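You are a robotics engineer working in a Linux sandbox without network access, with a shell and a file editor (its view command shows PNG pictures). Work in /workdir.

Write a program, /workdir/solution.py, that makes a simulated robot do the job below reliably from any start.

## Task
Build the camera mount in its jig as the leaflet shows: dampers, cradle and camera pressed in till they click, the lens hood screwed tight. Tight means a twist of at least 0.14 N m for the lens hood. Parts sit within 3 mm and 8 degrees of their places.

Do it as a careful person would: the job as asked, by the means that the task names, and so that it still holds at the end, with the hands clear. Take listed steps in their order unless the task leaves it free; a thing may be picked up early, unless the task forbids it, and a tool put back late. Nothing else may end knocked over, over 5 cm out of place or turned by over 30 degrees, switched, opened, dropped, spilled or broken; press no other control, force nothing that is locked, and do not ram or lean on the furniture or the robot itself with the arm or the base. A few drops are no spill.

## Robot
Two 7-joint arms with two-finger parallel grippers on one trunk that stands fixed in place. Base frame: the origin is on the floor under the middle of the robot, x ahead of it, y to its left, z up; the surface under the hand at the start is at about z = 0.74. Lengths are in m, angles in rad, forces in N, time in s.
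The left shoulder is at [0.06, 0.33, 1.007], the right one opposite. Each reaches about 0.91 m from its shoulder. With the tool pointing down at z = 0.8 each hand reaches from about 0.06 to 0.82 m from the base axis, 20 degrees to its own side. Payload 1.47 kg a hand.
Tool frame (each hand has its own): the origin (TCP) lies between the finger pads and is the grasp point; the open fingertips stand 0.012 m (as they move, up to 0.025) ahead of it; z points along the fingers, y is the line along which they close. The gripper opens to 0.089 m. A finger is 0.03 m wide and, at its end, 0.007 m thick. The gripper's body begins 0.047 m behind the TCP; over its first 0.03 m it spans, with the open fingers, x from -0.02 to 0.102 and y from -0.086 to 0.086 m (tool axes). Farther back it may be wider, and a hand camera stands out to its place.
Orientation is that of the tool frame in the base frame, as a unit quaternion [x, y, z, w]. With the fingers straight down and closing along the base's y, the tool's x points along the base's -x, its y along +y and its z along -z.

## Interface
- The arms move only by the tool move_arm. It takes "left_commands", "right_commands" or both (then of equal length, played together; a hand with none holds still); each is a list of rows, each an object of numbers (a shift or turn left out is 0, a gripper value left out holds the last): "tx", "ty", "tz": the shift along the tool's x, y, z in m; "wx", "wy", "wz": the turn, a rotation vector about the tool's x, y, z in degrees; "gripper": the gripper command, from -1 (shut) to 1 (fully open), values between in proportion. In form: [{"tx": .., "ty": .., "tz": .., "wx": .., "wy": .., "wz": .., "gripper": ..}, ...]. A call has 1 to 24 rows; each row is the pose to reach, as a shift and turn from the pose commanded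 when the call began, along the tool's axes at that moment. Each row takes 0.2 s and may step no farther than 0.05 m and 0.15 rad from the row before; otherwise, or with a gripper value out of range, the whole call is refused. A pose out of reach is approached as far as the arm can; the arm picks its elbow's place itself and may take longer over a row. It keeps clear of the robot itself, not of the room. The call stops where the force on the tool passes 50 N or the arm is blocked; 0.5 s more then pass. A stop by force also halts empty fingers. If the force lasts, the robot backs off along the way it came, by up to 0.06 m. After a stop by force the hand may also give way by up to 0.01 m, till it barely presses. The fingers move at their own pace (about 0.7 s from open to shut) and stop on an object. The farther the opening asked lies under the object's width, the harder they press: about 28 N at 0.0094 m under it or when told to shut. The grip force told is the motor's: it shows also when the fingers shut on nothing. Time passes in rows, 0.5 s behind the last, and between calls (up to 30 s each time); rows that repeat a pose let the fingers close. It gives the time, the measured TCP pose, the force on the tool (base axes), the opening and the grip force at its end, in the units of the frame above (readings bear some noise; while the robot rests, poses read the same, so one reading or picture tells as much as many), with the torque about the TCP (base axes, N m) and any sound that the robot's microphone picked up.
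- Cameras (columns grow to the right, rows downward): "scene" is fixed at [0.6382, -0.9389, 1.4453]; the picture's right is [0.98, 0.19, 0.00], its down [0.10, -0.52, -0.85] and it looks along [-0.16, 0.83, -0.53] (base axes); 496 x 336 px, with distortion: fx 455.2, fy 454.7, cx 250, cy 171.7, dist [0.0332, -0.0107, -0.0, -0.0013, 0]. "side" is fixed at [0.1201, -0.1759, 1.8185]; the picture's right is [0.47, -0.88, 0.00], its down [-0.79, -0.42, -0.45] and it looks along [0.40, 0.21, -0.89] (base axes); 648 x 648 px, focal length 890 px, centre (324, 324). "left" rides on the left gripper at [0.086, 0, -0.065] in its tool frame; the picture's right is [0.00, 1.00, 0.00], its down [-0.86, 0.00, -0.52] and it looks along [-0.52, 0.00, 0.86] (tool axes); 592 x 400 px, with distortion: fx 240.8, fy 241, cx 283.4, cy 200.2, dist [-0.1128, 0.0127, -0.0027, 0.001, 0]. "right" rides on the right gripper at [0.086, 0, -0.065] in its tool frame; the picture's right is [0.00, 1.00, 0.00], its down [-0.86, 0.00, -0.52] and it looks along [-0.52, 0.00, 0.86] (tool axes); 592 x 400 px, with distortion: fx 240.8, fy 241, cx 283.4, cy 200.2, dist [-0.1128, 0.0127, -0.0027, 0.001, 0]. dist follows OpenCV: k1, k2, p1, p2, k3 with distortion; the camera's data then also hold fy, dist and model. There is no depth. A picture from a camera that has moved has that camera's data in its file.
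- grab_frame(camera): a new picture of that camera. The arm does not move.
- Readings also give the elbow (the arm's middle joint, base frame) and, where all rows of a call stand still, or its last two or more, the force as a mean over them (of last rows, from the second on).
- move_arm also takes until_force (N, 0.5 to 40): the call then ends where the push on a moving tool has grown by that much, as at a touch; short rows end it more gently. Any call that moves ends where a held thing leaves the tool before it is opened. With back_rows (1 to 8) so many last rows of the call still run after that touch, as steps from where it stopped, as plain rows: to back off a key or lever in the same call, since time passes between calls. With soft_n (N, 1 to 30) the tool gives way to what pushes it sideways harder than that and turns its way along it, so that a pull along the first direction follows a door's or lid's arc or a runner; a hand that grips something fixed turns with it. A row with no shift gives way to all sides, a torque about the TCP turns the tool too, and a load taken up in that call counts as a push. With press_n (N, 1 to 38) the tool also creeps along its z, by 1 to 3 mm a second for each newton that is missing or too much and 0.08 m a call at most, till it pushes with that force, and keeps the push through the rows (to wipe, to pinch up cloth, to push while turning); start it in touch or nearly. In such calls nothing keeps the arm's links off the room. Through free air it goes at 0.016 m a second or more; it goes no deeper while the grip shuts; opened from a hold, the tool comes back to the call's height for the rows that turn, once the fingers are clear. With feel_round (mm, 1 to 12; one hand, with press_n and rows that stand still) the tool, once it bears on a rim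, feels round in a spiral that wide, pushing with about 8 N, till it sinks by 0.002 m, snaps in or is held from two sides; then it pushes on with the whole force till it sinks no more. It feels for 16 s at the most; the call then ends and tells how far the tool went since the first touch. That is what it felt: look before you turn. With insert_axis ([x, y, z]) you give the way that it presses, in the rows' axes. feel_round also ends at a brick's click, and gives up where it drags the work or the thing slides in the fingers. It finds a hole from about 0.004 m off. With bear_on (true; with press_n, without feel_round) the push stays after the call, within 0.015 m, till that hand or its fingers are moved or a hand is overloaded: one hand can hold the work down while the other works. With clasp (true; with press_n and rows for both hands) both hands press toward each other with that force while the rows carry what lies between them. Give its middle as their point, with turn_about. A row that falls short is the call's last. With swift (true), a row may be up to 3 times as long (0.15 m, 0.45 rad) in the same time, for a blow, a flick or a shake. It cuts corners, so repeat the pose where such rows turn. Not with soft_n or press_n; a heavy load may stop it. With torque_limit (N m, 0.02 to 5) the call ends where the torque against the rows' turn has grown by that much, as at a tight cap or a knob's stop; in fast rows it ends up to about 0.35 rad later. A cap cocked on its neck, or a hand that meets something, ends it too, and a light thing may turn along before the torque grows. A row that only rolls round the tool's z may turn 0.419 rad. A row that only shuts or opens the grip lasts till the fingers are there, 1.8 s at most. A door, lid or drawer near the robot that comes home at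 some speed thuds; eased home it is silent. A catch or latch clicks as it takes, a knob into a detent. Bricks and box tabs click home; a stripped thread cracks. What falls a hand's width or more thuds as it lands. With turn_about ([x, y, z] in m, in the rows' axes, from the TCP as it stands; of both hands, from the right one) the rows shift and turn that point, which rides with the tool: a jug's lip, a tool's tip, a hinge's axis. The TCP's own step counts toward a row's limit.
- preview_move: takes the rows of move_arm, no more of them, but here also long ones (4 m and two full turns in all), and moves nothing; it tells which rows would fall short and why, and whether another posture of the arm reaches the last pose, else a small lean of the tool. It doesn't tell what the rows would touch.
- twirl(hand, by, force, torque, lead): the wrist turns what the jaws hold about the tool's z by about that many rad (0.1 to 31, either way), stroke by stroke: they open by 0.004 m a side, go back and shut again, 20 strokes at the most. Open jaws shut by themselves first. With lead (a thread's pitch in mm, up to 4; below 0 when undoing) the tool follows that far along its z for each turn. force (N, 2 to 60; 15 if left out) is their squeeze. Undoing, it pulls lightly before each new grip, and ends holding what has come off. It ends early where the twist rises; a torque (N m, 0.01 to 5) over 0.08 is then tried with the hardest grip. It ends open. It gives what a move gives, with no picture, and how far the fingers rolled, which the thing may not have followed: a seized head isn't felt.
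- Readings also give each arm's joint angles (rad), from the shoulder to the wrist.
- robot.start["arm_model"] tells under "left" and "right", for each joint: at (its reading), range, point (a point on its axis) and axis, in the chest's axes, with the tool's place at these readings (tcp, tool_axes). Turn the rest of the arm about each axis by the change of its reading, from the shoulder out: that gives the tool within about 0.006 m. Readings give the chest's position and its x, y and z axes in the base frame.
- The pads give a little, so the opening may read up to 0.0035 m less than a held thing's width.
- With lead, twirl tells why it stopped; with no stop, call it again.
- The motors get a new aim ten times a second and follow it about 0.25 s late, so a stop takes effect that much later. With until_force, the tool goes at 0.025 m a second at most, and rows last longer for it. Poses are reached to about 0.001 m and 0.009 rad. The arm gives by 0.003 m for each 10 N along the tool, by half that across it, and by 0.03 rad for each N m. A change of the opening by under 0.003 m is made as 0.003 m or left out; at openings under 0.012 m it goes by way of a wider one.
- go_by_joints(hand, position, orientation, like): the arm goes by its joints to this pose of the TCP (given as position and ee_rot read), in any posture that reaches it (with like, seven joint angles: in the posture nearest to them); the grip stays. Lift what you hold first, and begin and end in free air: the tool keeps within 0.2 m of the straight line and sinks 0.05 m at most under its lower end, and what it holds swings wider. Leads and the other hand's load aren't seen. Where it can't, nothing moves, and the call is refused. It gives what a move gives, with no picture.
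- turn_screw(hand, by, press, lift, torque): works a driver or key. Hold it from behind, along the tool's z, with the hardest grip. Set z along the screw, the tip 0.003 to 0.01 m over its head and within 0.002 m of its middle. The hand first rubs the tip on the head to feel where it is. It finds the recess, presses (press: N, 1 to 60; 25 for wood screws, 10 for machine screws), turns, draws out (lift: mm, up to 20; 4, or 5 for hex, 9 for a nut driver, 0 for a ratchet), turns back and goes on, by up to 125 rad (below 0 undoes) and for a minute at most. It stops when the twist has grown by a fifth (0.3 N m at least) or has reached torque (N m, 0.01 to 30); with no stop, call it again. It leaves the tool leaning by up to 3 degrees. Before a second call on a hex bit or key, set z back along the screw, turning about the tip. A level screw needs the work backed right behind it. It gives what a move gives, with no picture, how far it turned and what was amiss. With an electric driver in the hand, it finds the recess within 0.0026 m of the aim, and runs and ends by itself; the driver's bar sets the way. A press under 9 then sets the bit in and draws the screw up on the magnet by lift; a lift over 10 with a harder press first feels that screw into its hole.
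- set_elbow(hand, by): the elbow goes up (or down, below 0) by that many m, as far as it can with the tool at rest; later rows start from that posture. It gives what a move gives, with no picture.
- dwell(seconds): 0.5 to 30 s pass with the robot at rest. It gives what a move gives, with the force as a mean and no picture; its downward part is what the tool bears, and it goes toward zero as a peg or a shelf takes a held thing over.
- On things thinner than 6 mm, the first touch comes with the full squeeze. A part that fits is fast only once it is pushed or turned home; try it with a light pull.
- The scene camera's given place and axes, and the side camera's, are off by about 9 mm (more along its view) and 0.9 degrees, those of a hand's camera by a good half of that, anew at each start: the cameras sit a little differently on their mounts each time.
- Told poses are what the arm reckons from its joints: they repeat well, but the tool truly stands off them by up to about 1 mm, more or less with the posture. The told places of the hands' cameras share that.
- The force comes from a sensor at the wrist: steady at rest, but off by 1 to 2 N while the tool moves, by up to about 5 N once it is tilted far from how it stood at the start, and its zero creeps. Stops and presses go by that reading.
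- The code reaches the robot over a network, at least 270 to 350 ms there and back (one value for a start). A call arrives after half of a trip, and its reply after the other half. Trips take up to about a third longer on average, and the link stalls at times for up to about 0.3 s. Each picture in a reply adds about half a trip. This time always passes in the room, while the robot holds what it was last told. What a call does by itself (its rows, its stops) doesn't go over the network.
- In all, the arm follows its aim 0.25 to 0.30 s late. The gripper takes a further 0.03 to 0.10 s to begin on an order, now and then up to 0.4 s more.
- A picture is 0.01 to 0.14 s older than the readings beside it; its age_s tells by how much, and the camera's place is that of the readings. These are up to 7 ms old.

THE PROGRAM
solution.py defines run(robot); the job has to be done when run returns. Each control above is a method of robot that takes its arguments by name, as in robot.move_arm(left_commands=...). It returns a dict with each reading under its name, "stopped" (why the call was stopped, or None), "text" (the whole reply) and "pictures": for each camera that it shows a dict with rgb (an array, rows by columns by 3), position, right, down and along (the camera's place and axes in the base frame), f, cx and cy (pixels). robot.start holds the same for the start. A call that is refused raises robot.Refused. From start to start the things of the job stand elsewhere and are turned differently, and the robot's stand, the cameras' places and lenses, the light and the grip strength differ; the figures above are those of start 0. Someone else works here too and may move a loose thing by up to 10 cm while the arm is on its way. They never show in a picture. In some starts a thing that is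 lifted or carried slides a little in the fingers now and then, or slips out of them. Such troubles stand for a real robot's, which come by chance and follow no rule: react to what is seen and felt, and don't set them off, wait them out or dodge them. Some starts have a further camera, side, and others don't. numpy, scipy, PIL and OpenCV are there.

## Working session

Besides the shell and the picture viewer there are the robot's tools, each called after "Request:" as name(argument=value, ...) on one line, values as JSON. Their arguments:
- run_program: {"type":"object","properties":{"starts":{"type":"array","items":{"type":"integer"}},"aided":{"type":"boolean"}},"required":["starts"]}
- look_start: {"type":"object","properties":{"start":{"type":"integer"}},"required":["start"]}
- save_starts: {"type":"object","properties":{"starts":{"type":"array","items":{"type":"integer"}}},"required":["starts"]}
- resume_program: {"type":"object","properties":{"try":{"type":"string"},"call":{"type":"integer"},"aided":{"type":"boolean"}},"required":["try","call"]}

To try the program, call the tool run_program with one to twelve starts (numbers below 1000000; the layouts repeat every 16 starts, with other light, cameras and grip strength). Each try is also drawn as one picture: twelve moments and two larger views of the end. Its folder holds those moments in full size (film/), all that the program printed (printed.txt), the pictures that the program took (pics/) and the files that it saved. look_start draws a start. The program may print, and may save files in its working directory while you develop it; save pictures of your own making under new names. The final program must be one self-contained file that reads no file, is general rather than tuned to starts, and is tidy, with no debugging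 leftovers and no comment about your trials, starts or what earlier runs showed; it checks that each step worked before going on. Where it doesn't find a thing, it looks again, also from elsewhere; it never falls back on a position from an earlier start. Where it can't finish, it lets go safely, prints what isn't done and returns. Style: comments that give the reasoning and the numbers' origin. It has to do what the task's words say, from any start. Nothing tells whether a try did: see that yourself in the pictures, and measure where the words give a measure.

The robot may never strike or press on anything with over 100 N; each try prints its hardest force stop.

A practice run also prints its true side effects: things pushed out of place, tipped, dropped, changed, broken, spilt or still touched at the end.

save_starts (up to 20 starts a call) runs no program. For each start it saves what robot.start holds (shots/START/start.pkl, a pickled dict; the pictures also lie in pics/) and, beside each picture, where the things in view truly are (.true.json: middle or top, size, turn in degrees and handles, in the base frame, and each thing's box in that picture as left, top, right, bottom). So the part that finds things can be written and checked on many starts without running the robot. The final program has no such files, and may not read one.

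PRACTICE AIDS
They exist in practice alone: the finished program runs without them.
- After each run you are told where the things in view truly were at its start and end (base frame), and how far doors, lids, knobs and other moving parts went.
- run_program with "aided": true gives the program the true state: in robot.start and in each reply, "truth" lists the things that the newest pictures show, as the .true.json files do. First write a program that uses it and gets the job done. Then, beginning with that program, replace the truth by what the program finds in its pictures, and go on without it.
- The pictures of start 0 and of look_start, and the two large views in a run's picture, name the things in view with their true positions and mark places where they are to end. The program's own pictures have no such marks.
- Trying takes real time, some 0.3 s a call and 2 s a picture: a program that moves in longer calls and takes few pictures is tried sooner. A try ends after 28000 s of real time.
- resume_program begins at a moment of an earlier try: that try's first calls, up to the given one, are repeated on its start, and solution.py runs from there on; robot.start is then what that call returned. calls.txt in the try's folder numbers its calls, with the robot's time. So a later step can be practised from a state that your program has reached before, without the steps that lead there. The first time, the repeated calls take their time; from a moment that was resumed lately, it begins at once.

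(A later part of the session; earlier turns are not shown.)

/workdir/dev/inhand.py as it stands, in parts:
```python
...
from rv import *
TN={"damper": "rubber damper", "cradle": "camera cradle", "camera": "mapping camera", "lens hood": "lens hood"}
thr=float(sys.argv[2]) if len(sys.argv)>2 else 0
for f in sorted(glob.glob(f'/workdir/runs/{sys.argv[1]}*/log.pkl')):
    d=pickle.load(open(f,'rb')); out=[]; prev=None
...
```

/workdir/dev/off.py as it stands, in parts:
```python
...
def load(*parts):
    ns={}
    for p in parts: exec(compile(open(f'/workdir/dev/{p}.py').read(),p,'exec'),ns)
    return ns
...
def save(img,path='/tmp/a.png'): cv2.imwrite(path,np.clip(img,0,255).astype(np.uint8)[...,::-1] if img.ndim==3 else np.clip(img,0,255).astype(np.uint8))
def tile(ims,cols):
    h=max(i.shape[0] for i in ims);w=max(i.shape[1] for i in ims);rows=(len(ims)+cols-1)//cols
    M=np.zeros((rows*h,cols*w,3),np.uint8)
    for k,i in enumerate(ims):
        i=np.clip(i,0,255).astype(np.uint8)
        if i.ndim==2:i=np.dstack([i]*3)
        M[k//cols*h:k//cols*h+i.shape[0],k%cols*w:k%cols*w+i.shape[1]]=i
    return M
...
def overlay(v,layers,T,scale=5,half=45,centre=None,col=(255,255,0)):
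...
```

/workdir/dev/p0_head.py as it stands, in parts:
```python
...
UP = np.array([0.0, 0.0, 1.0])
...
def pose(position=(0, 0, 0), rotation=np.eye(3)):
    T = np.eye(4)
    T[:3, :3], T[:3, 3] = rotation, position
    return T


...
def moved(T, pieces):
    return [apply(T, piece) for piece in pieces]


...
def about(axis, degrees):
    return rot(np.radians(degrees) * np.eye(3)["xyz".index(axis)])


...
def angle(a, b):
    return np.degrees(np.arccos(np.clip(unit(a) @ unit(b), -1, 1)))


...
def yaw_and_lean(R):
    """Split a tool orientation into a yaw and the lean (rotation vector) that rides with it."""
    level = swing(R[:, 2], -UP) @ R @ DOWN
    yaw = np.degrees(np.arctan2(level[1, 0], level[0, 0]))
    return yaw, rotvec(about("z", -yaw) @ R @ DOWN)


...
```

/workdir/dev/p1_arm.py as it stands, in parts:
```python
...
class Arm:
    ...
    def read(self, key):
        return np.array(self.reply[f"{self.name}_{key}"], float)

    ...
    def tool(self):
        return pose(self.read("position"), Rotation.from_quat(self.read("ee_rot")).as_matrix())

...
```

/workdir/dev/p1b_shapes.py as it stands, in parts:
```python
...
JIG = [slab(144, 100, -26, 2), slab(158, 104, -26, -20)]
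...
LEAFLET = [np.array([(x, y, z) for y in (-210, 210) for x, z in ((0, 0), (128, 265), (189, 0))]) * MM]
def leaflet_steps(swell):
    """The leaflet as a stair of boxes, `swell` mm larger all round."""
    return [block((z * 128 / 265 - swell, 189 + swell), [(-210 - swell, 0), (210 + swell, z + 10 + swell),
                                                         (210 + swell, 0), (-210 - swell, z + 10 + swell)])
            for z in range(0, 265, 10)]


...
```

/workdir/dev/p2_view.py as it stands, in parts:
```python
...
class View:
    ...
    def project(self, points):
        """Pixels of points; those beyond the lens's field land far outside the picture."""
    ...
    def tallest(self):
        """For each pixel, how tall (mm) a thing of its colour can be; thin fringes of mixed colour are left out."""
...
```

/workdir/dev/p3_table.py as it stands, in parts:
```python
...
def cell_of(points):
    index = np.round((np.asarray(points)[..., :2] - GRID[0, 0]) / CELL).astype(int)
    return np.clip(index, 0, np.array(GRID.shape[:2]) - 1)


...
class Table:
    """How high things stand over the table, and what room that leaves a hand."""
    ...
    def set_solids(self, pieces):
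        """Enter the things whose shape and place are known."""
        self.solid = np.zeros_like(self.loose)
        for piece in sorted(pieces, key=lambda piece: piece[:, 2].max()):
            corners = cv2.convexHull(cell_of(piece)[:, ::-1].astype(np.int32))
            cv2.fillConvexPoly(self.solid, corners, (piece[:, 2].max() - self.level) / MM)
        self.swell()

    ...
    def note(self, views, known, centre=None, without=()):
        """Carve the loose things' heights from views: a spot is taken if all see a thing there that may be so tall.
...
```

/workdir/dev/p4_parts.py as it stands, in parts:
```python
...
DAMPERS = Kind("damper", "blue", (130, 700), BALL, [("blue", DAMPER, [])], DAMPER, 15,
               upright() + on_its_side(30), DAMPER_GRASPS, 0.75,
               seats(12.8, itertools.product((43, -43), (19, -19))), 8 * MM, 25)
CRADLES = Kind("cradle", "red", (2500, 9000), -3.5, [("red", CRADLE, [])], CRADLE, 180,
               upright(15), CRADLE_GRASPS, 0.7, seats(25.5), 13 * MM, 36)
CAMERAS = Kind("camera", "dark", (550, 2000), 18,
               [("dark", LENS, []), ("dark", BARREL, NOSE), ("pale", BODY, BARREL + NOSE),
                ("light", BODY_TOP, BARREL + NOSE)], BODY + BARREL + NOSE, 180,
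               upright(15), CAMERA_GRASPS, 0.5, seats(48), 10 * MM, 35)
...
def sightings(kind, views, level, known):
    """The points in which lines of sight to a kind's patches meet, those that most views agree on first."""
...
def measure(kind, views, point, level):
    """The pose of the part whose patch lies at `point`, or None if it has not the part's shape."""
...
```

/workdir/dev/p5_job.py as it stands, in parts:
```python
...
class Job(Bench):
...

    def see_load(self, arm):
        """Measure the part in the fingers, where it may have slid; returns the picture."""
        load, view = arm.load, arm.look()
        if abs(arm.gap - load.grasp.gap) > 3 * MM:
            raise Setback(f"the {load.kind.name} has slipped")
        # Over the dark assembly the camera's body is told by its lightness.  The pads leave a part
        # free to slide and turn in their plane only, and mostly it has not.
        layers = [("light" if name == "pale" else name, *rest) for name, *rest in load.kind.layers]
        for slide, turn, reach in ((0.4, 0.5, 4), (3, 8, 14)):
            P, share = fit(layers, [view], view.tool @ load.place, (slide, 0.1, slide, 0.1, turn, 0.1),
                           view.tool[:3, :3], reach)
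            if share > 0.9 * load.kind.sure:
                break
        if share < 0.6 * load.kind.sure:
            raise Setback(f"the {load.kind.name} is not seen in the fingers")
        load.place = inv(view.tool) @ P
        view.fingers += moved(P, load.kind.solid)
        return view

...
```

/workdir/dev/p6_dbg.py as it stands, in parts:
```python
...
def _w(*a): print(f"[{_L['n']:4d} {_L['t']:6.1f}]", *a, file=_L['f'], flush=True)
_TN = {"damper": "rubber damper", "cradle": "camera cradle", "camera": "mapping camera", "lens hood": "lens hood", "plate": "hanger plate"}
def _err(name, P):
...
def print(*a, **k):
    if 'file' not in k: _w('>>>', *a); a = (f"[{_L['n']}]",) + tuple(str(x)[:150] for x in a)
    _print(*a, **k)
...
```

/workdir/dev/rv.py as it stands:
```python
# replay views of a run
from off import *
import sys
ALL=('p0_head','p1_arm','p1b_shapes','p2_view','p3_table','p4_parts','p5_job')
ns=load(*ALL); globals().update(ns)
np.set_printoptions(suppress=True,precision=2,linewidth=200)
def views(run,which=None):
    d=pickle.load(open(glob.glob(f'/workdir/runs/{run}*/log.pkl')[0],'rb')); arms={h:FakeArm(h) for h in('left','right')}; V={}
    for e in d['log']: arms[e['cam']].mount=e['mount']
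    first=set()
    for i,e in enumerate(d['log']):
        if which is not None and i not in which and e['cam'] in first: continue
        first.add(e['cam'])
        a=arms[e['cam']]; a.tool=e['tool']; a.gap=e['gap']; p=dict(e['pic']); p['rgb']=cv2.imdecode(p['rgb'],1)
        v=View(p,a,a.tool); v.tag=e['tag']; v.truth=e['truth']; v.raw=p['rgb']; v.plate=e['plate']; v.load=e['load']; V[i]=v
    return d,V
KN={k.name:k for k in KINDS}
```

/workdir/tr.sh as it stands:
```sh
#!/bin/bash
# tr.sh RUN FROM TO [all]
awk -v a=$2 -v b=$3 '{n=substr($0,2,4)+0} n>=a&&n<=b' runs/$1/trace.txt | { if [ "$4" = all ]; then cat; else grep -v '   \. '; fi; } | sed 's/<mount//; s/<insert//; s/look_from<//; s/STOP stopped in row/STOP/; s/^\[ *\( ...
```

View /tmp/a.png

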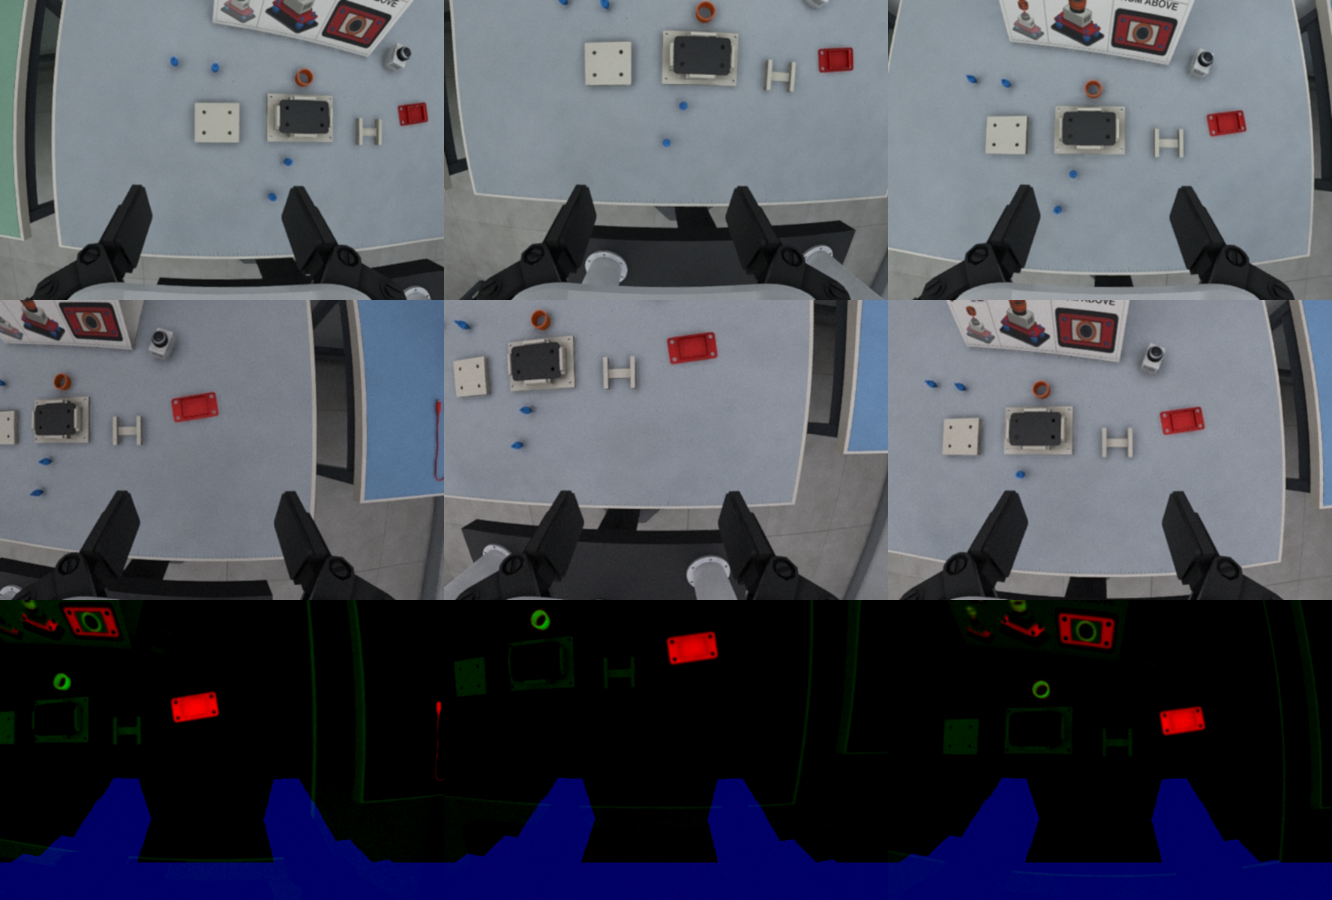

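```bash
cd /workdir; for s in 3 10 11 8 5 12; do echo == $s; grep -n ">>>\|FOUND\|PICK\|SETDOWN" runs/019_start$s/trace.txt | grep -v damper | cut -c1-170; done
```

```text
== 3
269:[ 199  373.4] FOUND cradle at [ 543.5 -256.5  762.1] tilt 0.0 ERR [ 0.5 -0.5  2.1] truetilt 0 yaw -0.6
270:[ 199  373.4] >>> Setback: no hand can get at the cradle
276:[ 204  380.3] FOUND cradle at [ 543.5 -256.5  761.2] tilt 0.0 ERR [ 0.5 -0.5  1.2] truetilt 0 yaw -0.5
277:[ 204  380.3] >>> Setback: no hand can get at the cradle
283:[ 209  387.9] FOUND cradle at [ 543.5 -256.4  762.3] tilt 0.0 ERR [ 0.5 -0.4  2.3] truetilt 0 yaw -0.6
293:[ 213  393.7] PICK right cradle grasp 1 fit cost 11.6 roll 13 lean 8
339:[ 247  451.1] FOUND camera at [ 696.  -175.4  767.3] tilt 0.0 ERR [1.  0.6 1.3] truetilt 0 yaw -0.1
340:[ 247  451.1] PICK right camera grasp 0 fit cost 9.2 roll 14 lean 0
390:[ 285  516.1] FOUND lens hood at [ 676.5 -269.2  750.1] tilt 0.0 ERR [ 0.5 -0.2  1.1] truetilt 0
391:[ 285  516.1] PICK right lens hood grasp 0 fit cost 5.5 roll 33 lean 0
454:[ 333  686.4] >>> Done.
455:[ 333  686.4] >>> sim 686 s, cpu 44 s, 84 views
== 10
274:[ 203  387.4] FOUND cradle at [ 553.7 -222.7  757.6] tilt 9.1 ERR [0.7 1.3 0.6] truetilt 10 yaw -0.2
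284:[ 207  393.2] PICK right cradle grasp 0 fit cost 6.8 roll 26 lean 9
299:[ 218  415.9] >>> Setback: the right arm was stopped in row 6 (right hand): the held thing left the tool; the commanded pose is now the measured one
312:[ 230  434.0] FOUND cradle at [ 566.  -139.9  761.5] tilt 0.0 ERR [1.  1.1 1.5] truetilt 0 yaw -0.0
313:[ 230  434.0] >>> Setback: no hand can get at the cradle
319:[ 235  442.1] FOUND cradle at [ 565.7 -139.6  761.3] tilt 0.0 ERR [0.7 1.4 1.3] truetilt 0 yaw -0.0
320:[ 235  442.1] PICK right cradle grasp 0 fit cost 6.0 roll 31 lean 0
370:[ 273  506.2] FOUND camera at [ 675.  -310.2  766.8] tilt 0.0 ERR [1.  0.8 0.8] truetilt 0 yaw 0.7
371:[ 273  506.2] PICK right camera grasp 0 fit cost 6.0 roll -32 lean 0
376:[ 276  514.7] >>> Setback: the camera is not where it was
388:[ 287  532.7] FOUND camera at [ 715.9 -235.1  767. ] tilt 0.0 ERR [0.9 0.9 1. ] truetilt 0 yaw 0.4
389:[ 287  532.7] PICK right camera grasp 0 fit cost 6.0 roll -34 lean 0
445:[ 329  617.5] FOUND lens hood at [695.5 147.5 749.7] tilt 0.0 ERR [-0.5  0.5  0.7] truetilt 0
452:[ 333  624.6] PICK left lens hood grasp 2 fit cost 18.2 roll -80 lean 12
513:[ 379  791.7] >>> Done.
514:[ 379  791.7] >>> sim 792 s, cpu 53 s, 95 views
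== 11
294:[ 219  409.9] FOUND cradle at [ 393.  -169.2  747.5] tilt 0.0 ERR [ 0.  -0.2  0.5] truetilt 0 yaw 0.0
295:[ 219  409.9] >>> Setback: no hand can get at the cradle
301:[ 224  418.5] FOUND cradle at [ 393.3 -169.3  747.4] tilt 0.0 ERR [ 0.3 -0.3  0.4] truetilt 0 yaw 0.1
311:[ 228  425.0] PICK right cradle grasp 0 fit cost 4.8 roll 72 lean 0
355:[ 260  481.1] FOUND camera at [693.5 -26.  766.5] tilt 0.0 ERR [ 0.5 -1.   0.5] truetilt 0 yaw 0.2
356:[ 260  481.1] PICK right camera grasp 0 fit cost 8.1 roll -29 lean 0
404:[ 296  546.8] FOUND lens hood at [408.  -38.7 749.8] tilt 0.0 ERR [ 0.  -0.7  0.8] truetilt 0
405:[ 296  546.8] PICK right lens hood grasp 0 fit cost 5.5 roll -0 lean 0
414:[ 302  560.6] >>> Setback: the lens hood is not where it was
429:[ 316  581.0] FOUND lens hood at [ 439.3 -133.4  749.9] tilt 0.0 ERR [ 0.3 -1.4  0.9] truetilt 0
430:[ 316  581.0] PICK right lens hood grasp 0 fit cost 5.1 roll 4 lean 0
489:[ 360  726.9] >>> Done.
490:[ 360  726.9] >>> sim 727 s, cpu 51 s, 90 views
== 8
317:[ 240  438.0] FOUND cradle at [ 450.8 -123.   747. ] tilt 0.0 ERR [0.8 1.  0. ] truetilt 0 yaw -0.4
318:[ 240  438.0] PICK right cradle grasp 0 fit cost 4.1 roll 1 lean 0
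379:[ 289  533.3] FOUND camera at [ 703.4 -359.7  766.7] tilt 0.0 ERR [1.4 0.3 0.7] truetilt 0 yaw 0.1
380:[ 289  533.3] >>> Setback: no hand can get at the camera
390:[ 298  551.6] FOUND camera at [ 703.5 -359.3  766.9] tilt 0.0 ERR [1.5 0.7 0.9] truetilt 0 yaw -0.1
391:[ 298  551.6] PICK right camera grasp 0 fit cost 6.6 roll -28 lean 0
444:[ 337  635.9] FOUND lens hood at [494.  102.3 749.7] tilt 0.0 ERR [0.  0.3 0.7] truetilt 0
445:[ 337  635.9] PICK right lens hood grasp 0 fit cost 6.1 roll 1 lean 0
506:[ 383  795.5] >>> Done.
507:[ 383  795.5] >>> sim 796 s, cpu 50 s, 87 views
== 5
277:[ 205  373.0] >>> Setback: no loose cradle was where it had been seen
285:[ 212  389.5] FOUND cradle at [496.4   5.9 746.7] tilt 0.0 ERR [-0.6 -0.1 -0.3] truetilt 0 yaw -0.0
297:[ 218  404.4] PICK right cradle grasp 0 fit cost 4.4 roll -13 lean 0
343:[ 252  466.4] FOUND camera at [ 685.6 -253.7  766.4] tilt 0.0 ERR [ 0.6 -1.7  0.4] truetilt 0 yaw -0.1
344:[ 252  466.4] PICK right camera grasp 0 fit cost 7.9 roll -47 lean 0
394:[ 290  539.1] FOUND lens hood at [772.   -3.7 749.7] tilt 0.0 ERR [ 1.  -0.7  0.7] truetilt 0
405:[ 298  560.1] PICK left lens hood grasp 3 fit cost 13.1 roll 2 lean 22
471:[ 347  724.3] >>> Done.
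472:[ 347  724.3] >>> sim 724 s, cpu 48 s, 90 views
== 12
396:[ 303  583.7] FOUND cradle at [ 687.3 -240.2  747.2] tilt 0.0 ERR [ 0.3 -0.2  0.2] truetilt 0 yaw -0.2
397:[ 303  583.7] PICK right cradle grasp 0 fit cost 4.2 roll -11 lean 0
442:[ 336  641.0] FOUND camera at [ 675.4 -385.4  766.7] tilt 0.0 ERR [0.4 0.6 0.7] truetilt 0 yaw -0.5
443:[ 336  641.0] PICK right camera grasp 0 fit cost 5.9 roll 21 lean 0
457:[ 346  662.2] >>> Setback: the right arm was stopped in row 5 (right hand): the held thing left the tool; the commanded pose is now the measured one
484:[ 371  703.9] >>> Setback: no loose camera was where it had been seen
490:[ 376  715.8] FOUND camera at [ 655.9 -313.   766.8] tilt 0.0 ERR [-0.1  1.   0.8] truetilt 0 yaw 0.2
491:[ 376  715.8] PICK right camera grasp 0 fit cost 6.0 roll 31 lean 0
539:[ 412  784.1] FOUND lens hood at [485.2  31.6 749.7] tilt 0.0 ERR [ 0.2 -0.4  0.7] truetilt 0
546:[ 416  791.5] PICK left lens hood grasp 0 fit cost 5.6 roll 29 lean 0
619:[ 472  972.2] >>> Done.
620:[ 472  972.2] >>> sim 972 s, cpu 65 s, 118 views
```

```bash
cd /workdir/dev; cat > t2.py <<'E'
from rv import *
import re
def peeks(run,call):
    idx=[int(m.group(2)) for m in re.finditer(r'^\[ *(\d+) +[\d.]+\] +view (\d+) look_from<peek<find',open(f'/workdir/runs/{run}/trace.txt').read(),re.M) if int(m.group(1))<=call]
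    return idx[-2:]
def hmap(h,c,n=45,scale=3):
    i,j=cell_of(c); w=h[i-n:i+n,j-n:j+n][::-1,::-1]
    im=cv2.applyColorMap(np.clip(w*4.5,0,255).astype(np.uint8),cv2.COLORMAP_JET)[...,::-1].copy(); im[w==0]=255
    return cv2.resize(im,None,fx=scale,fy=scale,interpolation=cv2.INTER_NEAREST)
if __name__=='__main__':
  ims=[]
  for run,call,kind in (('019_start3',199,CRADLES),('019_start10',230,CRADLES),('019_start11',219,CRADLES),('019_start8',289,CAMERAS)):
    idx=peeks(run,call); d,V=views(run,list(range(6))+idx)
    t=Table(); t.level=d['level']; known=moved(d['leaflet'],LEAFLET)+moved(d['plate'],JIG); t.set_solids(moved(d['leaflet'],leaflet_steps(4))+moved(d['plate'],JIG))
    t.note([V[i] for i in range(6)],known)
    vs=[V[i] for i in idx]
    pt=[p for p in sightings(kind,vs,t.level,moved(d['leaflet'],LEAFLET))][0]
    P=measure(kind,vs,pt,t.level); print(idx,P[:3,3]*1e3)
    for v in vs: ims.append(overlay(v,kind.layers,P,scale=270/181,half=90))
    u=np.round(vs[0].project(P[:3,3])); tl=cv2.getRectSubPix(vs[0].tallest(),(181,181),tuple(map(float,u)))
    im=cv2.applyColorMap(np.clip(tl*4.5,0,255).astype(np.uint8),cv2.COLORMAP_JET)[...,::-1].copy(); im[tl==0]=255; ims.append(cv2.resize(im,(270,270)))
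    ims.append(hmap(t.heights,P[:3,3]))
    t.note(vs,known,P[:3,3],moved(P,kind.solid)); ims.append(hmap(t.heights,P[:3,3]))
  save(tile(ims,5))
E
python3 t2.py
```

```text
[52, 53] [ 543.54 -256.46  762.05]
[60, 61] [ 566.03 -139.92  761.52]
[54, 55] [ 393.   -169.23  747.52]
[65, 66] [ 703.42 -359.7   766.72]
```

View /tmp/a.png

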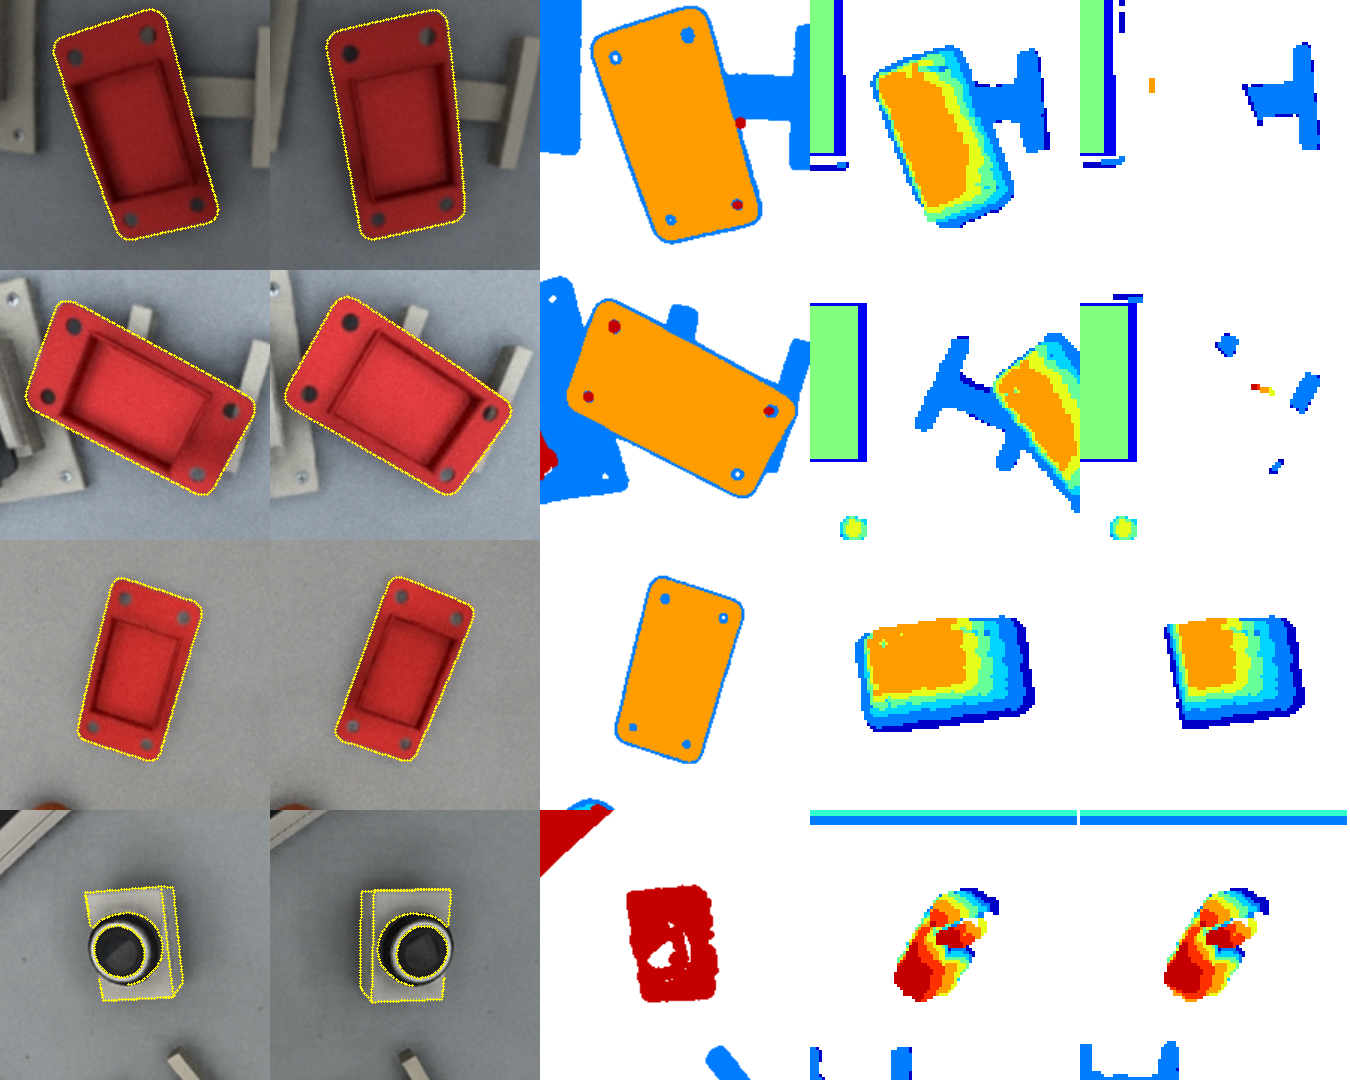

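```bash
cd /workdir/dev; cat > t3.py <<'E'
import sys,pickle,glob,numpy as np
from rv import *
TN={"damper": "rubber damper", "cradle": "camera cradle", "camera": "mapping camera", "lens hood": "lens hood"}
# aim error: at the 2nd see_load view, true (part - seat) against believed (part - seat)
for f in sorted(glob.glob(f'/workdir/runs/{sys.argv[1]}*/log.pkl')):
    d=pickle.load(open(f,'rb')); L=d['log']; out=[]
    for i,e in enumerate(L):
        if e['load'] and e['truth'] and L[i-1]['load'] and e['tag'].startswith('see_load'):
            name,place=e['load']; P=e['tool']@place
            T=[t for t in e['truth'] if t['name']==TN[name]]; pl=[t for t in e['truth'] if t['name']=='hanger plate']
            if not T or not pl: continue
            t=min(T,key=lambda t:np.linalg.norm(t['centre']-P[:3,3]))
            ep=(P[:3,3]-t['centre'])*1e3; es=(e['plate'][:3,3]-pl[0]['centre']-UP*.002)*1e3
            R=e['tool'][:3,:3]; Y=about('z',yaw_and_lean(R)[0])@np.diag([-1,1,1.])
            out.append(f"{e['cam'][0]}{name[:3]} p{angle(place[:3,2],[0,0,-1]):.0f} {np.round(Y.T@ep,1)}{np.round(Y.T@es,1)}".replace('  ',' ').replace('[ ','['))
    if out: print(f.split('/')[-2],'; '.join(out))
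E
python3 t3.py 019; cd ..; grep -h "PRESSED" runs/019_start*/trace.txt | awk '{$1="";$2="";print}' | sed 's/[0-9.]*\] PRESSED//' | sort | cut -c1-60 | awk '{printf "%s |", $0} NR%3==0{print ""}'
```

```text
019_start0 ldam p1 [0.3 0.1 2.1][-0.4 -0. -0.2]; ldam p1 [0.9 0.7 1. ][-0.5 0.6 -0.1]; ldam p0 [-0.7 0.6 0.4][-0.3 -0.  0.4]; ldam p8 [0.4 0.1 2. ][-0.1 -0.  0.3]
019_start1 ldam p0 [-1. -1.  0.9][-0.7 -0.9 -0.3]; ldam p1 [0.1 -1.3 0.8][-0.7 -0.7 -0.4]; ldam p0 [-0.2 -1.3 0.6][-1. -0.9 -0. ]; ldam p1 [0.1 -1.3 1.9][-0.4 -0.4 0.4]; rcra p0 [-0. -0.8 -0.5][0.1 -0. -0.2]; lcam p1 [-1.3 -0.2 0.3][-1.1 -0.  0.6]; llen p1 [-1.1 -0.6 0.5][-0.7 -1.  1. ]
019_start10 ldam p1 [0.6 -0.8 1.1][0.1 -0. -0.1]; rdam p1 [0.8 -1.1 0.7][1.1 -1.1 0.8]; ldam p1 [0.3 -0.4 0.5][0. -0.5 0.9]; ldam p1 [1. -0.4 1.4][-0. -0.3 0.6]; rcra p0 [1.5 -0.2 0.5][1. 0.1 0.5]; rcam p1 [1.2 -0.8 0.5][1.5 0.1 1. ]; llen p12 [-2.8 0.8 -1. ][0.4 0.4 1.6]
019_start11 ldam p1 [0.5 0.3 1.3][0.4 1.6 0.3]; ldam p1 [0.5 1.1 1.9][-0.2 1.6 0.8]; rdam p10 [1.1 0.7 1.6][0. 1.3 0.9]; ldam p1 [-0.5 1.3 2.2][-1.2 1.  0.2]; rcra p0 [-0.4 0. -0.1][-0.2 -0.1 -0.4]; rcam p1 [0.5 0.9 -0.1][-0.3 0.6 -0.4]; rlen p0 [-0.1 0.9 0.5][-0.2 0.7 0.7]
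019_start12 rdam p0 [-0.  0.6 0.1][-0.3 -0.2 -0. ]; ldam p10 [0.3 -0.3 1.1][-0.1 0.1 0.6]; ldam p1 [0.7 -0.3 1.3][-0.3 0.3 0.3]; rdam p1 [0.3 0. 0.7][0.5 -0.4 1. ]; rcra p0 [0.6 1. 0.4][0.1 0.1 0.5]; rcam p0 [-0.6 0.8 1.3][1. -0.3 1.1]; llen p0 [-0.8 0.5 0.3][-0.4 -0.2 1.7]
019_start3 rdam p1 [1.8 1.3 1.8][-0.4 0.5 -0.3]; rdam p1 [1.8 0.6 1.8][0.7 -0.3 -0. ]; ldam p1 [1. -0.4 0.9][-0.2 0.5 0.1]; ldam p2 [1.7 -0.1 2.2][0. -0.1 0.5]; rcra p8 [0.8 1.2 1.2][0.2 0.2 0.4]; rcam p0 [0.5 1.2 1.8][-0.3 0.4 0.9]; rlen p0 [-0.5 0.7 -0.2][-0.2 0.8 1.6]
019_start4 ldam p1 [0.8 0.4 1.7][-0.2 -0.2 -0. ]; ldam p1 [1.4 -0.5 1.8][-0. -0.1 0.3]; ldam p1 [0.1 0.3 1.7][-0.5 0.1 0.9]; ldam p1 [1.5 0. 2.8][0.5 -0.1 0.8]
019_start5 rdam p1 [1. 1.4 0.8][-0.5 1.5 0. ]; rdam p1 [1.7 1.3 1.6][0.5 1.4 0.2]; rdam p0 [1.8 1.2 2.9][0.1 0.6 0.5]; ldam p1 [1.1 -0.5 0.9][-0.3 -0.7 0.4]; rcra p0 [-0.9 0.2 0.3][-1.  0.  0.2]; rcam p1 [-1.2 0.1 1.6][-1.2 0.9 0.6]; llen p22 [-0.3 -0.7 0.8][-0.5 0.3 0.9]
019_start8 rdam p10 [2. -0.1 1.8][0.8 -0.  0.6]; rdam p14 [1.1 -0.3 -0.9][1. 0.1 1. ]; rdam p1 [2.3 -0.5 1.9][0.8 -0.  1.2]; rdam p1 [3.7 -0.3 3.6][1.2 -0.7 0.7]; rcra p0 [0.4 -0.3 0.9][0.4 0.3 0.2]; rcam p1 [-0.2 0.3 1.2][0.3 0.1 0.3]; rlen p0 [-0.8 -0.2 -1.3][1.6 -0.6 1.4]
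   camera False 9.9 [-0.1 0. 10. ] |   camera False 9.9 [-0.5 -0.1 10.2] |   camera True -0.2 [-0.1 -0. -0.2] |
   camera True 0.1 [0. 0.4 0. ] |   camera True 0.2 [-1.3 0.3 0.3] |   camera True 0.5 [-1.6 -1.3 0.4] |
   camera True 0.6 [-0.5 -1.3 0.6] |   camera True 0.8 [ 0.4 -2.1 0.8] |   camera True 0.8 [-1.2 -0.3 0.7] |
   cradle True -0.2 [ 0.2 -1. 0.5] |   cradle True -0.2 [ 0.4 -0.1 0.1] |   cradle True -0.3 [ 0.1 -1.2 0.1] |
   cradle True -0.5 [ 0.2 -0.8 0.1] |   cradle True -0.5 [ 0.5 -0.7 0.2] |   cradle True 0.1 [0.2 0.1 0.4] |
   cradle True 0.2 [-0.4 0.4 0.8] |   damper True -0.0 [ 0.6 -0.5 -0.1] |   damper True -0.1 [1.1 0.1 0.3] |
   damper True -0.2 [ 0.4 -0.7 -0.2] |   damper True -0.2 [ 0.6 -0.7 -0.1] |   damper True -0.3 [-0.1 0.8 -0.3] |
   damper True -0.4 [ 0.8 -0. -0.4] |   damper True -0.6 [ 0.6 0.4 -0.7] |   damper True -0.6 [-0.6 0.2 -0.1] |
   damper True -0.8 [-0. 0.1 -1. ] |   damper True -0.9 [-0.3 -0.8 -0.9] |   damper True -1.1 [ 1. 0.6 -0.9] |
   damper True -1.1 [ 1.5 -0.2 -1.1] |   damper True -1.4 [ 0.7 -0.5 -1.2] |   damper True -3.0 [ 0.3 -0.6 -3.1] |
   damper True 0.0 [ 1. -0.3 -0.2] |   damper True 0.1 [ 1.1 0.1 -0.1] |   damper True 0.2 [ 1.7 -1.2 0.3] |
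   damper True 0.2 [0.3 1.3 0.2] |   damper True 0.3 [0.6 1. 0.2] |   damper True 0.4 [-0.2 1.2 0.3] |
   damper True 0.5 [ 0.5 -0. 0.1] |   damper True 0.5 [ 0.9 -0.4 0.3] |   damper True 0.5 [ 1.1 -0.2 0.7] |
   damper True 0.6 [ 0.5 -0.1 0.6] |   damper True 0.7 [ 0.7 -0.2 0.7] |   damper True 0.7 [ 1.5 -0.8 0.7] |
   damper True 0.7 [1.8 0.3 0.8] |   damper True 0.9 [ 0.8 -0.7 0.7] |   damper True 0.9 [1.1 0.1 0.8] |
   damper True 1.0 [0. 0.8 0.8] |   damper True 1.0 [1.1 1.4 0.9] |   damper True 1.1 [ 1.1 -0.6 0.9] |
   damper True 1.1 [0.8 0.2 0.9] |   damper True 1.6 [0.7 1.5 1.4] |   damper True 1.8 [ 1.4 -0.6 1.9] |
   lens hood False -1.2 [ 0. -0.1 -1.5] |   lens hood False -1.5 [ 0.3 -0.2 -1.4] |   lens hood False -1.7 [-0.3 0.2 -1.7] |
   lens hood False -2.0 [ 0.4 0.8 -2.1] |   lens hood False -2.2 [-0.4 0.4 -2.2] |   lens hood False -2.8 [ 0.6 1. -2.6] |
   lens hood False 0.1 [-0.1 0.1 0.1] |
```

```bash
cd /workdir; ./tr.sh 019_start8 44 135 all | grep -v "press<\|travel\|view \|park" | cut -c1-190 | head -70
```

```text
45 fit calibrate share 0.94 moved [-0.8 0.1 -0.6] turn [-0. 0. 0.] plate at [630.1 -109.9 765.5] tilt 0.0 ERR [0.1 0.1 -0.5] truetilt 0 yaw 0.0
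45 fit calibrate share 0.95 moved [-0. -0. -0.] turn [-0. 0. 0.] plate at [630.1 -110. 765.5] tilt 0.0 ERR [0.1 0. -0.5] truetilt 0 yaw 0.1
45 fit get_bearings share 0.82 moved [10.3 -9.4 0. ] turn [-0. 0. 0.4] [788.6 -234.1 740.3]
45 STOCK level 740.3 {'damper': [[725.0, -86.0, 762.0], [736.0, -132.0, 763.0], [730.0, -195.0, 762.0], [749.0, -27.0, 763.0]], 'cradle': [[450.0, -124.0, 744.0]], 'camera': [
52 FOUND damper at [726.4 -84.8 761.2] tilt 0.0 ERR [1.4 0.2 1.2] truetilt 0
56 fit remeasure share 1.00 moved [1.1 -0. 1.1] turn [-0. -0. -0.1] plate at [631.2 -110. 766.6] tilt 0.0 ERR [1.2 0. 0.6] truetilt 0 yaw 0.0
56 PICK right damper grasp 1 fit cost 6.0 roll 16 lean 10
58 . r grip<close_in<pick p[722.8 -88. 834.2] F[-0.1 -0.1 -0.4] Tz0.01 g23.5 q3 0.35 q7 -0.17 
59 fit sight share 1.00 moved [-0.2 0.4 -0. ] turn [-0. 0. -0.8] damper at [726.2 -84.4 761.2] tilt 0.0 ERR [1.2 0.6 1.2] truetilt 0
60 . r line<settle<close_in<pick p[722.3 -86.2 829.7] F[-0.2 -0.5 0. ] Tz0.01 g23.5 q3 0.35 q7 -0.15 
61 . r line<settle<close_in<pick p[722.4 -87.3 828.9] F[-0.2 -0.2 -0.2] Tz-0.01 g23.5 q3 0.35 q7 -0.15 
62 . r nudge<feel<close_in<pick p[722.3 -88.2 794. ] F[-0.1 -0.4 -0.3] Tz0.0 g23.5 q3 0.34 q7 -0.15 
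63 fit sight share 1.00 moved [0.2 0.3 0. ] turn [-0. -0. 0.] damper at [726.4 -84.1 761.2] tilt 0.0 ERR [1.4 0.9 1.2] truetilt 0
64 . r line<settle<close_in<pick p[723.3 -86.1 795. ] F[-0.2 -0.4 0.1] Tz0.0 g23.5 q3 0.33 q7 -0.15 
65 . r grip<seize<pick p[722.6 -86.3 795.2] F[-0.2 -0.4 -0.1] Tz0.01 g7.3 q3 0.33 q7 -0.14 
65 INSERT
69 fit see_load share 0.91 moved [-1.1 -0.5 0.5] turn [-0.2 0.4 -0. ] damper at [650.8 -152.4 818.7] tilt 0.5 ERR [1.8 1.6 1.7] truetilt 1
69 fit remeasure share 0.98 moved [-0.4 0.2 -0. ] turn [-0. -0. -0.2] plate at [630.8 -109.8 766.6] tilt 0.0 ERR [0.8 0.2 0.6] truetilt 0 yaw -0.2
70 . r line p[646.1 -153.6 825.6] F[0.3 -0.6 0.1] Tz0.02 g7.3 q3 0.30 q7 0.20 
71 fit see_load share 0.73 moved [-0.1 -0.2 0.1] turn [0. -0.3 -0. ] damper at [650.9 -151.6 793. ] tilt 0.3 ERR [1.9 0.4 2. ] truetilt 1
71 fit remeasure share 0.90 moved [-0. 0. -0.1] turn [-0. -0. -0.2] plate at [630.8 -109.7 766.5] tilt 0.0 ERR [0.8 0.3 0.5] truetilt 0 yaw -0.4
72 . r nudge<feel p[646.8 -153.2 814.5] F[0.5 -0.5 0.5] Tz0.01 g7.3 q3 0.29 q7 0.20 STOP 11 (right hand): the force on the tool changed by as much as was asked; the commanded 
72 CONTACT damper [0.5 0.2 2.2]
73 . r nudge<press p[647.3 -153.2 814.3] F[-1. -1.2 4.5] Tz0.0 g7.3 q3 0.29 q7 0.21 
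74 . r nudge<press p[647.1 -153.3 814.3] F[0.1 -1.4 7.7] Tz0.01 g7.3 q3 0.29 q7 0.21 
75 . r nudge<press p[647.1 -153.3 814.2] F[-0.9 -1.2 11.5] Tz0.01 g7.3 q3 0.29 q7 0.21 
76 . r nudge<press p[647.1 -153.3 814. ] F[-1.4 -1.3 14.6] Tz0.01 g7.3 q3 0.28 q7 0.21 
77 . r nudge<press p[646.8 -153.6 812.9] F[-1.1 -1.9 16.9] Tz0.0 g7.3 q3 0.28 q7 0.21 {'heard': 'snap'} 
78 . r nudge<press p[646.6 -153.5 812.9] F[0.9 -1.3 2.3] Tz-0.02 g7.3 q3 0.28 q7 0.21 
78 PRESSED damper True 0.6 [0.5 -0.1 0.6]
79 . r grip<let_go p[646.6 -153.6 811.8] F[0.3 -0.6 0.6] Tz0.0 g24.0 q3 0.28 q7 0.21 
82 . r grip<peek<inspect p[605.4 -179.4 877.4] F[0.1 0. 0.2] Tz0.0 g88.8 q3 0.38 q7 -0.01 
86 fit inspect share 1.00 moved [0.4 0.7 1.2] turn [-2. 0.2 -1.5] damper at [649.9 -152.2 780.5] tilt 2.0 ERR [0.9 0.8 2.5] truetilt 0
86 fit remeasure share 1.00 moved [-0. -0.1 0.5] turn [-0. -0. 0.6] plate at [630.7 -109.8 767. ] tilt 0.0 ERR [0.7 0.2 1. ] truetilt 0 yaw 0.2
90 FOUND damper at [737.3 -131.3 761.3] tilt 0.0 ERR [1.3 -0.3 1.3] truetilt 0
90 PICK right damper grasp 1 fit cost 6.2 roll 32 lean 10
92 . r grip<close_in<pick p[735. -134.6 834.7] F[-0.2 0. 0.1] Tz0.0 g23.5 q3 0.41 q7 -0.45 
93 fit sight share 1.00 moved [-0.2 0.6 -0. ] turn [-0. 0. 0.6] damper at [737.2 -130.7 761.3] tilt 0.0 ERR [1.2 0.3 1.3] truetilt 0
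94 . r line<settle<close_in<pick p[734. -133.7 830.1] F[-0.3 -0.3 0.1] Tz0.0 g23.5 q3 0.41 q7 -0.45 
95 . r line<settle<close_in<pick p[734. -134.2 829.2] F[0. -0.6 0. ] Tz0.01 g23.5 q3 0.41 q7 -0.46 
96 . r nudge<feel<close_in<pick p[734.3 -133.8 794.3] F[-0.1 -0.1 0. ] Tz0.0 g23.5 q3 0.43 q7 -0.45 
97 fit sight share 1.00 moved [-0. 0.6 -0. ] turn [-0. -0. -0.1] damper at [737.1 -130.1 761.3] tilt 0.0 ERR [1.1 0.9 1.3] truetilt 0
98 . r line<settle<close_in<pick p[734.7 -134.2 795.4] F[0.2 -0.2 0.2] Tz0.0 g23.5 q3 0.43 q7 -0.44 
99 . r line<settle<close_in<pick p[733.8 -132.7 795.1] F[-0.2 -0.3 0.2] Tz-0.01 g23.5 q3 0.43 q7 -0.44 
100 . r grip<seize<pick p[733.8 -132.7 795.2] F[-0.1 -0.3 0.1] Tz-0.02 g7.3 q3 0.43 q7 -0.44 
100 INSERT
104 fit see_load share 0.62 moved [-0.5 -0.8 0.3] turn [-0.2 0.1 -0. ] damper at [611.7 -66. 818.6] tilt 0.4 ERR [1.7 1. 1.6] truetilt 2
104 fit see_load share 0.69 moved [-1.6 -1.3 -2.8] turn [-2.2 3.8 -0. ] damper at [610.7 -66.5 815.4] tilt 4.5 ERR [0.7 0.5 -1.6] truetilt 2
104 fit remeasure share 1.00 moved [0.2 0.2 0. ] turn [-0. -0. 0.] plate at [631. -109.6 767. ] tilt 0.0 ERR [1. 0.4 1. ] truetilt 0 yaw 0.2
105 . r line p[607.3 -70.1 828.6] F[0.1 0. -0.1] Tz0.01 g7.3 q3 0.39 q7 0.10 
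106 fit see_load share 0.71 moved [0.1 -0.1 -0. ] turn [-0. -0. 0.] damper at [612.9 -66.3 793. ] tilt 0.3 ERR [0.9 0.7 -1. ] truetilt 4
106 fit remeasure share 1.00 moved [-0.2 -0.1 0.1] turn [-0. 0. 0.] plate at [630.7 -109.7 767.1] tilt 0.0 ERR [0.7 0.3 1.1] truetilt 0 yaw 0.2
107 . r line<settle p[607.5 -68.3 830. ] F[0.2 0.1 0. ] Tz-0.01 g7.3 q3 0.38 q7 0.11 
108 . r line<settle p[607. -69.4 828.8] F[0. 0. 0.4] Tz0.0 g7.3 q3 0.38 q7 0.11 
109 . r nudge<feel p[606.6 -68.6 820.3] F[-0.3 -0.4 0. ] Tz0.01 g7.3 q3 0.37 q7 0.12 STOP 10 (right hand): the force on the tool changed by as much as was asked; the commanded
109 CONTACT damper [-0.3 0.4 4.1]
110 . r nudge<press p[606.7 -68.8 819.9] F[-1.4 -0.6 3.9] Tz0.01 g7.3 q3 0.37 q7 0.12 
111 . r nudge<press p[605.6 -69.3 814.8] F[0.4 -0.3 1.2] Tz0.01 g7.3 q3 0.37 q7 0.12 
112 . r nudge<press p[605.9 -69.1 814.6] F[-0.7 -1. 5. ] Tz0.01 g7.3 q3 0.37 q7 0.12 
113 . r nudge<press p[605.9 -69.2 814.3] F[0.4 -0. 7.7] Tz0.0 g7.3 q3 0.36 q7 0.12 
114 . r nudge<press p[606.2 -69.1 814.1] F[-1.3 -0.9 12.1] Tz0.02 g7.3 q3 0.36 q7 0.12 
115 . r nudge<press p[606.6 -69.4 812.9] F[1.3 0.1 13.1] Tz0.01 g7.3 q3 0.36 q7 0.13 {'heard': 'snap'} 
116 . r nudge<press p[607. -69.6 813. ] F[1.8 1.4 2. ] Tz0.01 g7.3 q3 0.36 q7 0.12 
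116 PRESSED damper True -3.0 [0.3 -0.6 -3.1]
117 . r grip<let_go p[606.6 -69.8 811.7] F[0.6 0.2 0.5] Tz-0.01 g24.0 q3 0.36 q7 0.12 
120 . r grip<peek<inspect p[605.6 -179.5 878.6] F[0.3 0.2 0.2] Tz-0.01 g88.8 q3 0.38 q7 -0.00 
124 fit inspect share 1.00 moved [0. -0. 0.6] turn [-2. 0.3 0.6] damper at [649.9 -152.6 780.5] tilt 2.1 ERR [0.9 0.4 2.5] truetilt 0
124 fit inspect share 1.00 moved [0.1 -0.3 -1.1] turn [1.3 0.9 0.1] damper at [611.6 -67.1 778.8] tilt 1.6 ERR [0.6 -0.1 0.8] truetilt 0
124 fit remeasure share 0.97 moved [0.1 -0.4 0.2] turn [-0. -0. -0.2] plate at [630.9 -110.1 767.3] tilt 0.0 ERR [0.9 -0.1 1.3] truetilt 0 yaw 0.1
128 FOUND damper at [731.4 -194.9 761.3] tilt 0.0 ERR [1.4 0.1 1.3] truetilt 0
```

```bash
cd /workdir/dev; cat > t4.py <<'E'
from rv import *
import sys
ims=[]
for run in ('019_start8','019_start0','019_start3'):
    d=pickle.load(open(f'/workdir/runs/{run}/log.pkl','rb')); L=d['log']
    idx=[i for i,e in enumerate(L) if e['tag'].startswith('see_load') and e['load'][0]=='damper' and not L[i-1]['tag'].startswith('see_load')]
    d,V=views(run,[j for i in idx for j in (i-1,i,i+1) if j<len(L)])
    for i in idx[-2:]:
      for j in (i-1,i,i+1):
        if j not in V: continue
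        v=V[j]; P=v.tool@V[i].load[1]
        t=min([t for t in v.truth if t['name']=='rubber damper'],key=lambda t:np.linalg.norm(t['centre']-P[:3,3]))
        ims.append(overlay(v,DAMPERS.layers,pose(t['centre']),scale=220/111,half=55,centre=P[:3,3]+UP*.005))
save(tile(ims,6))
E
python3 t4.py
```

```text
(no output)
```

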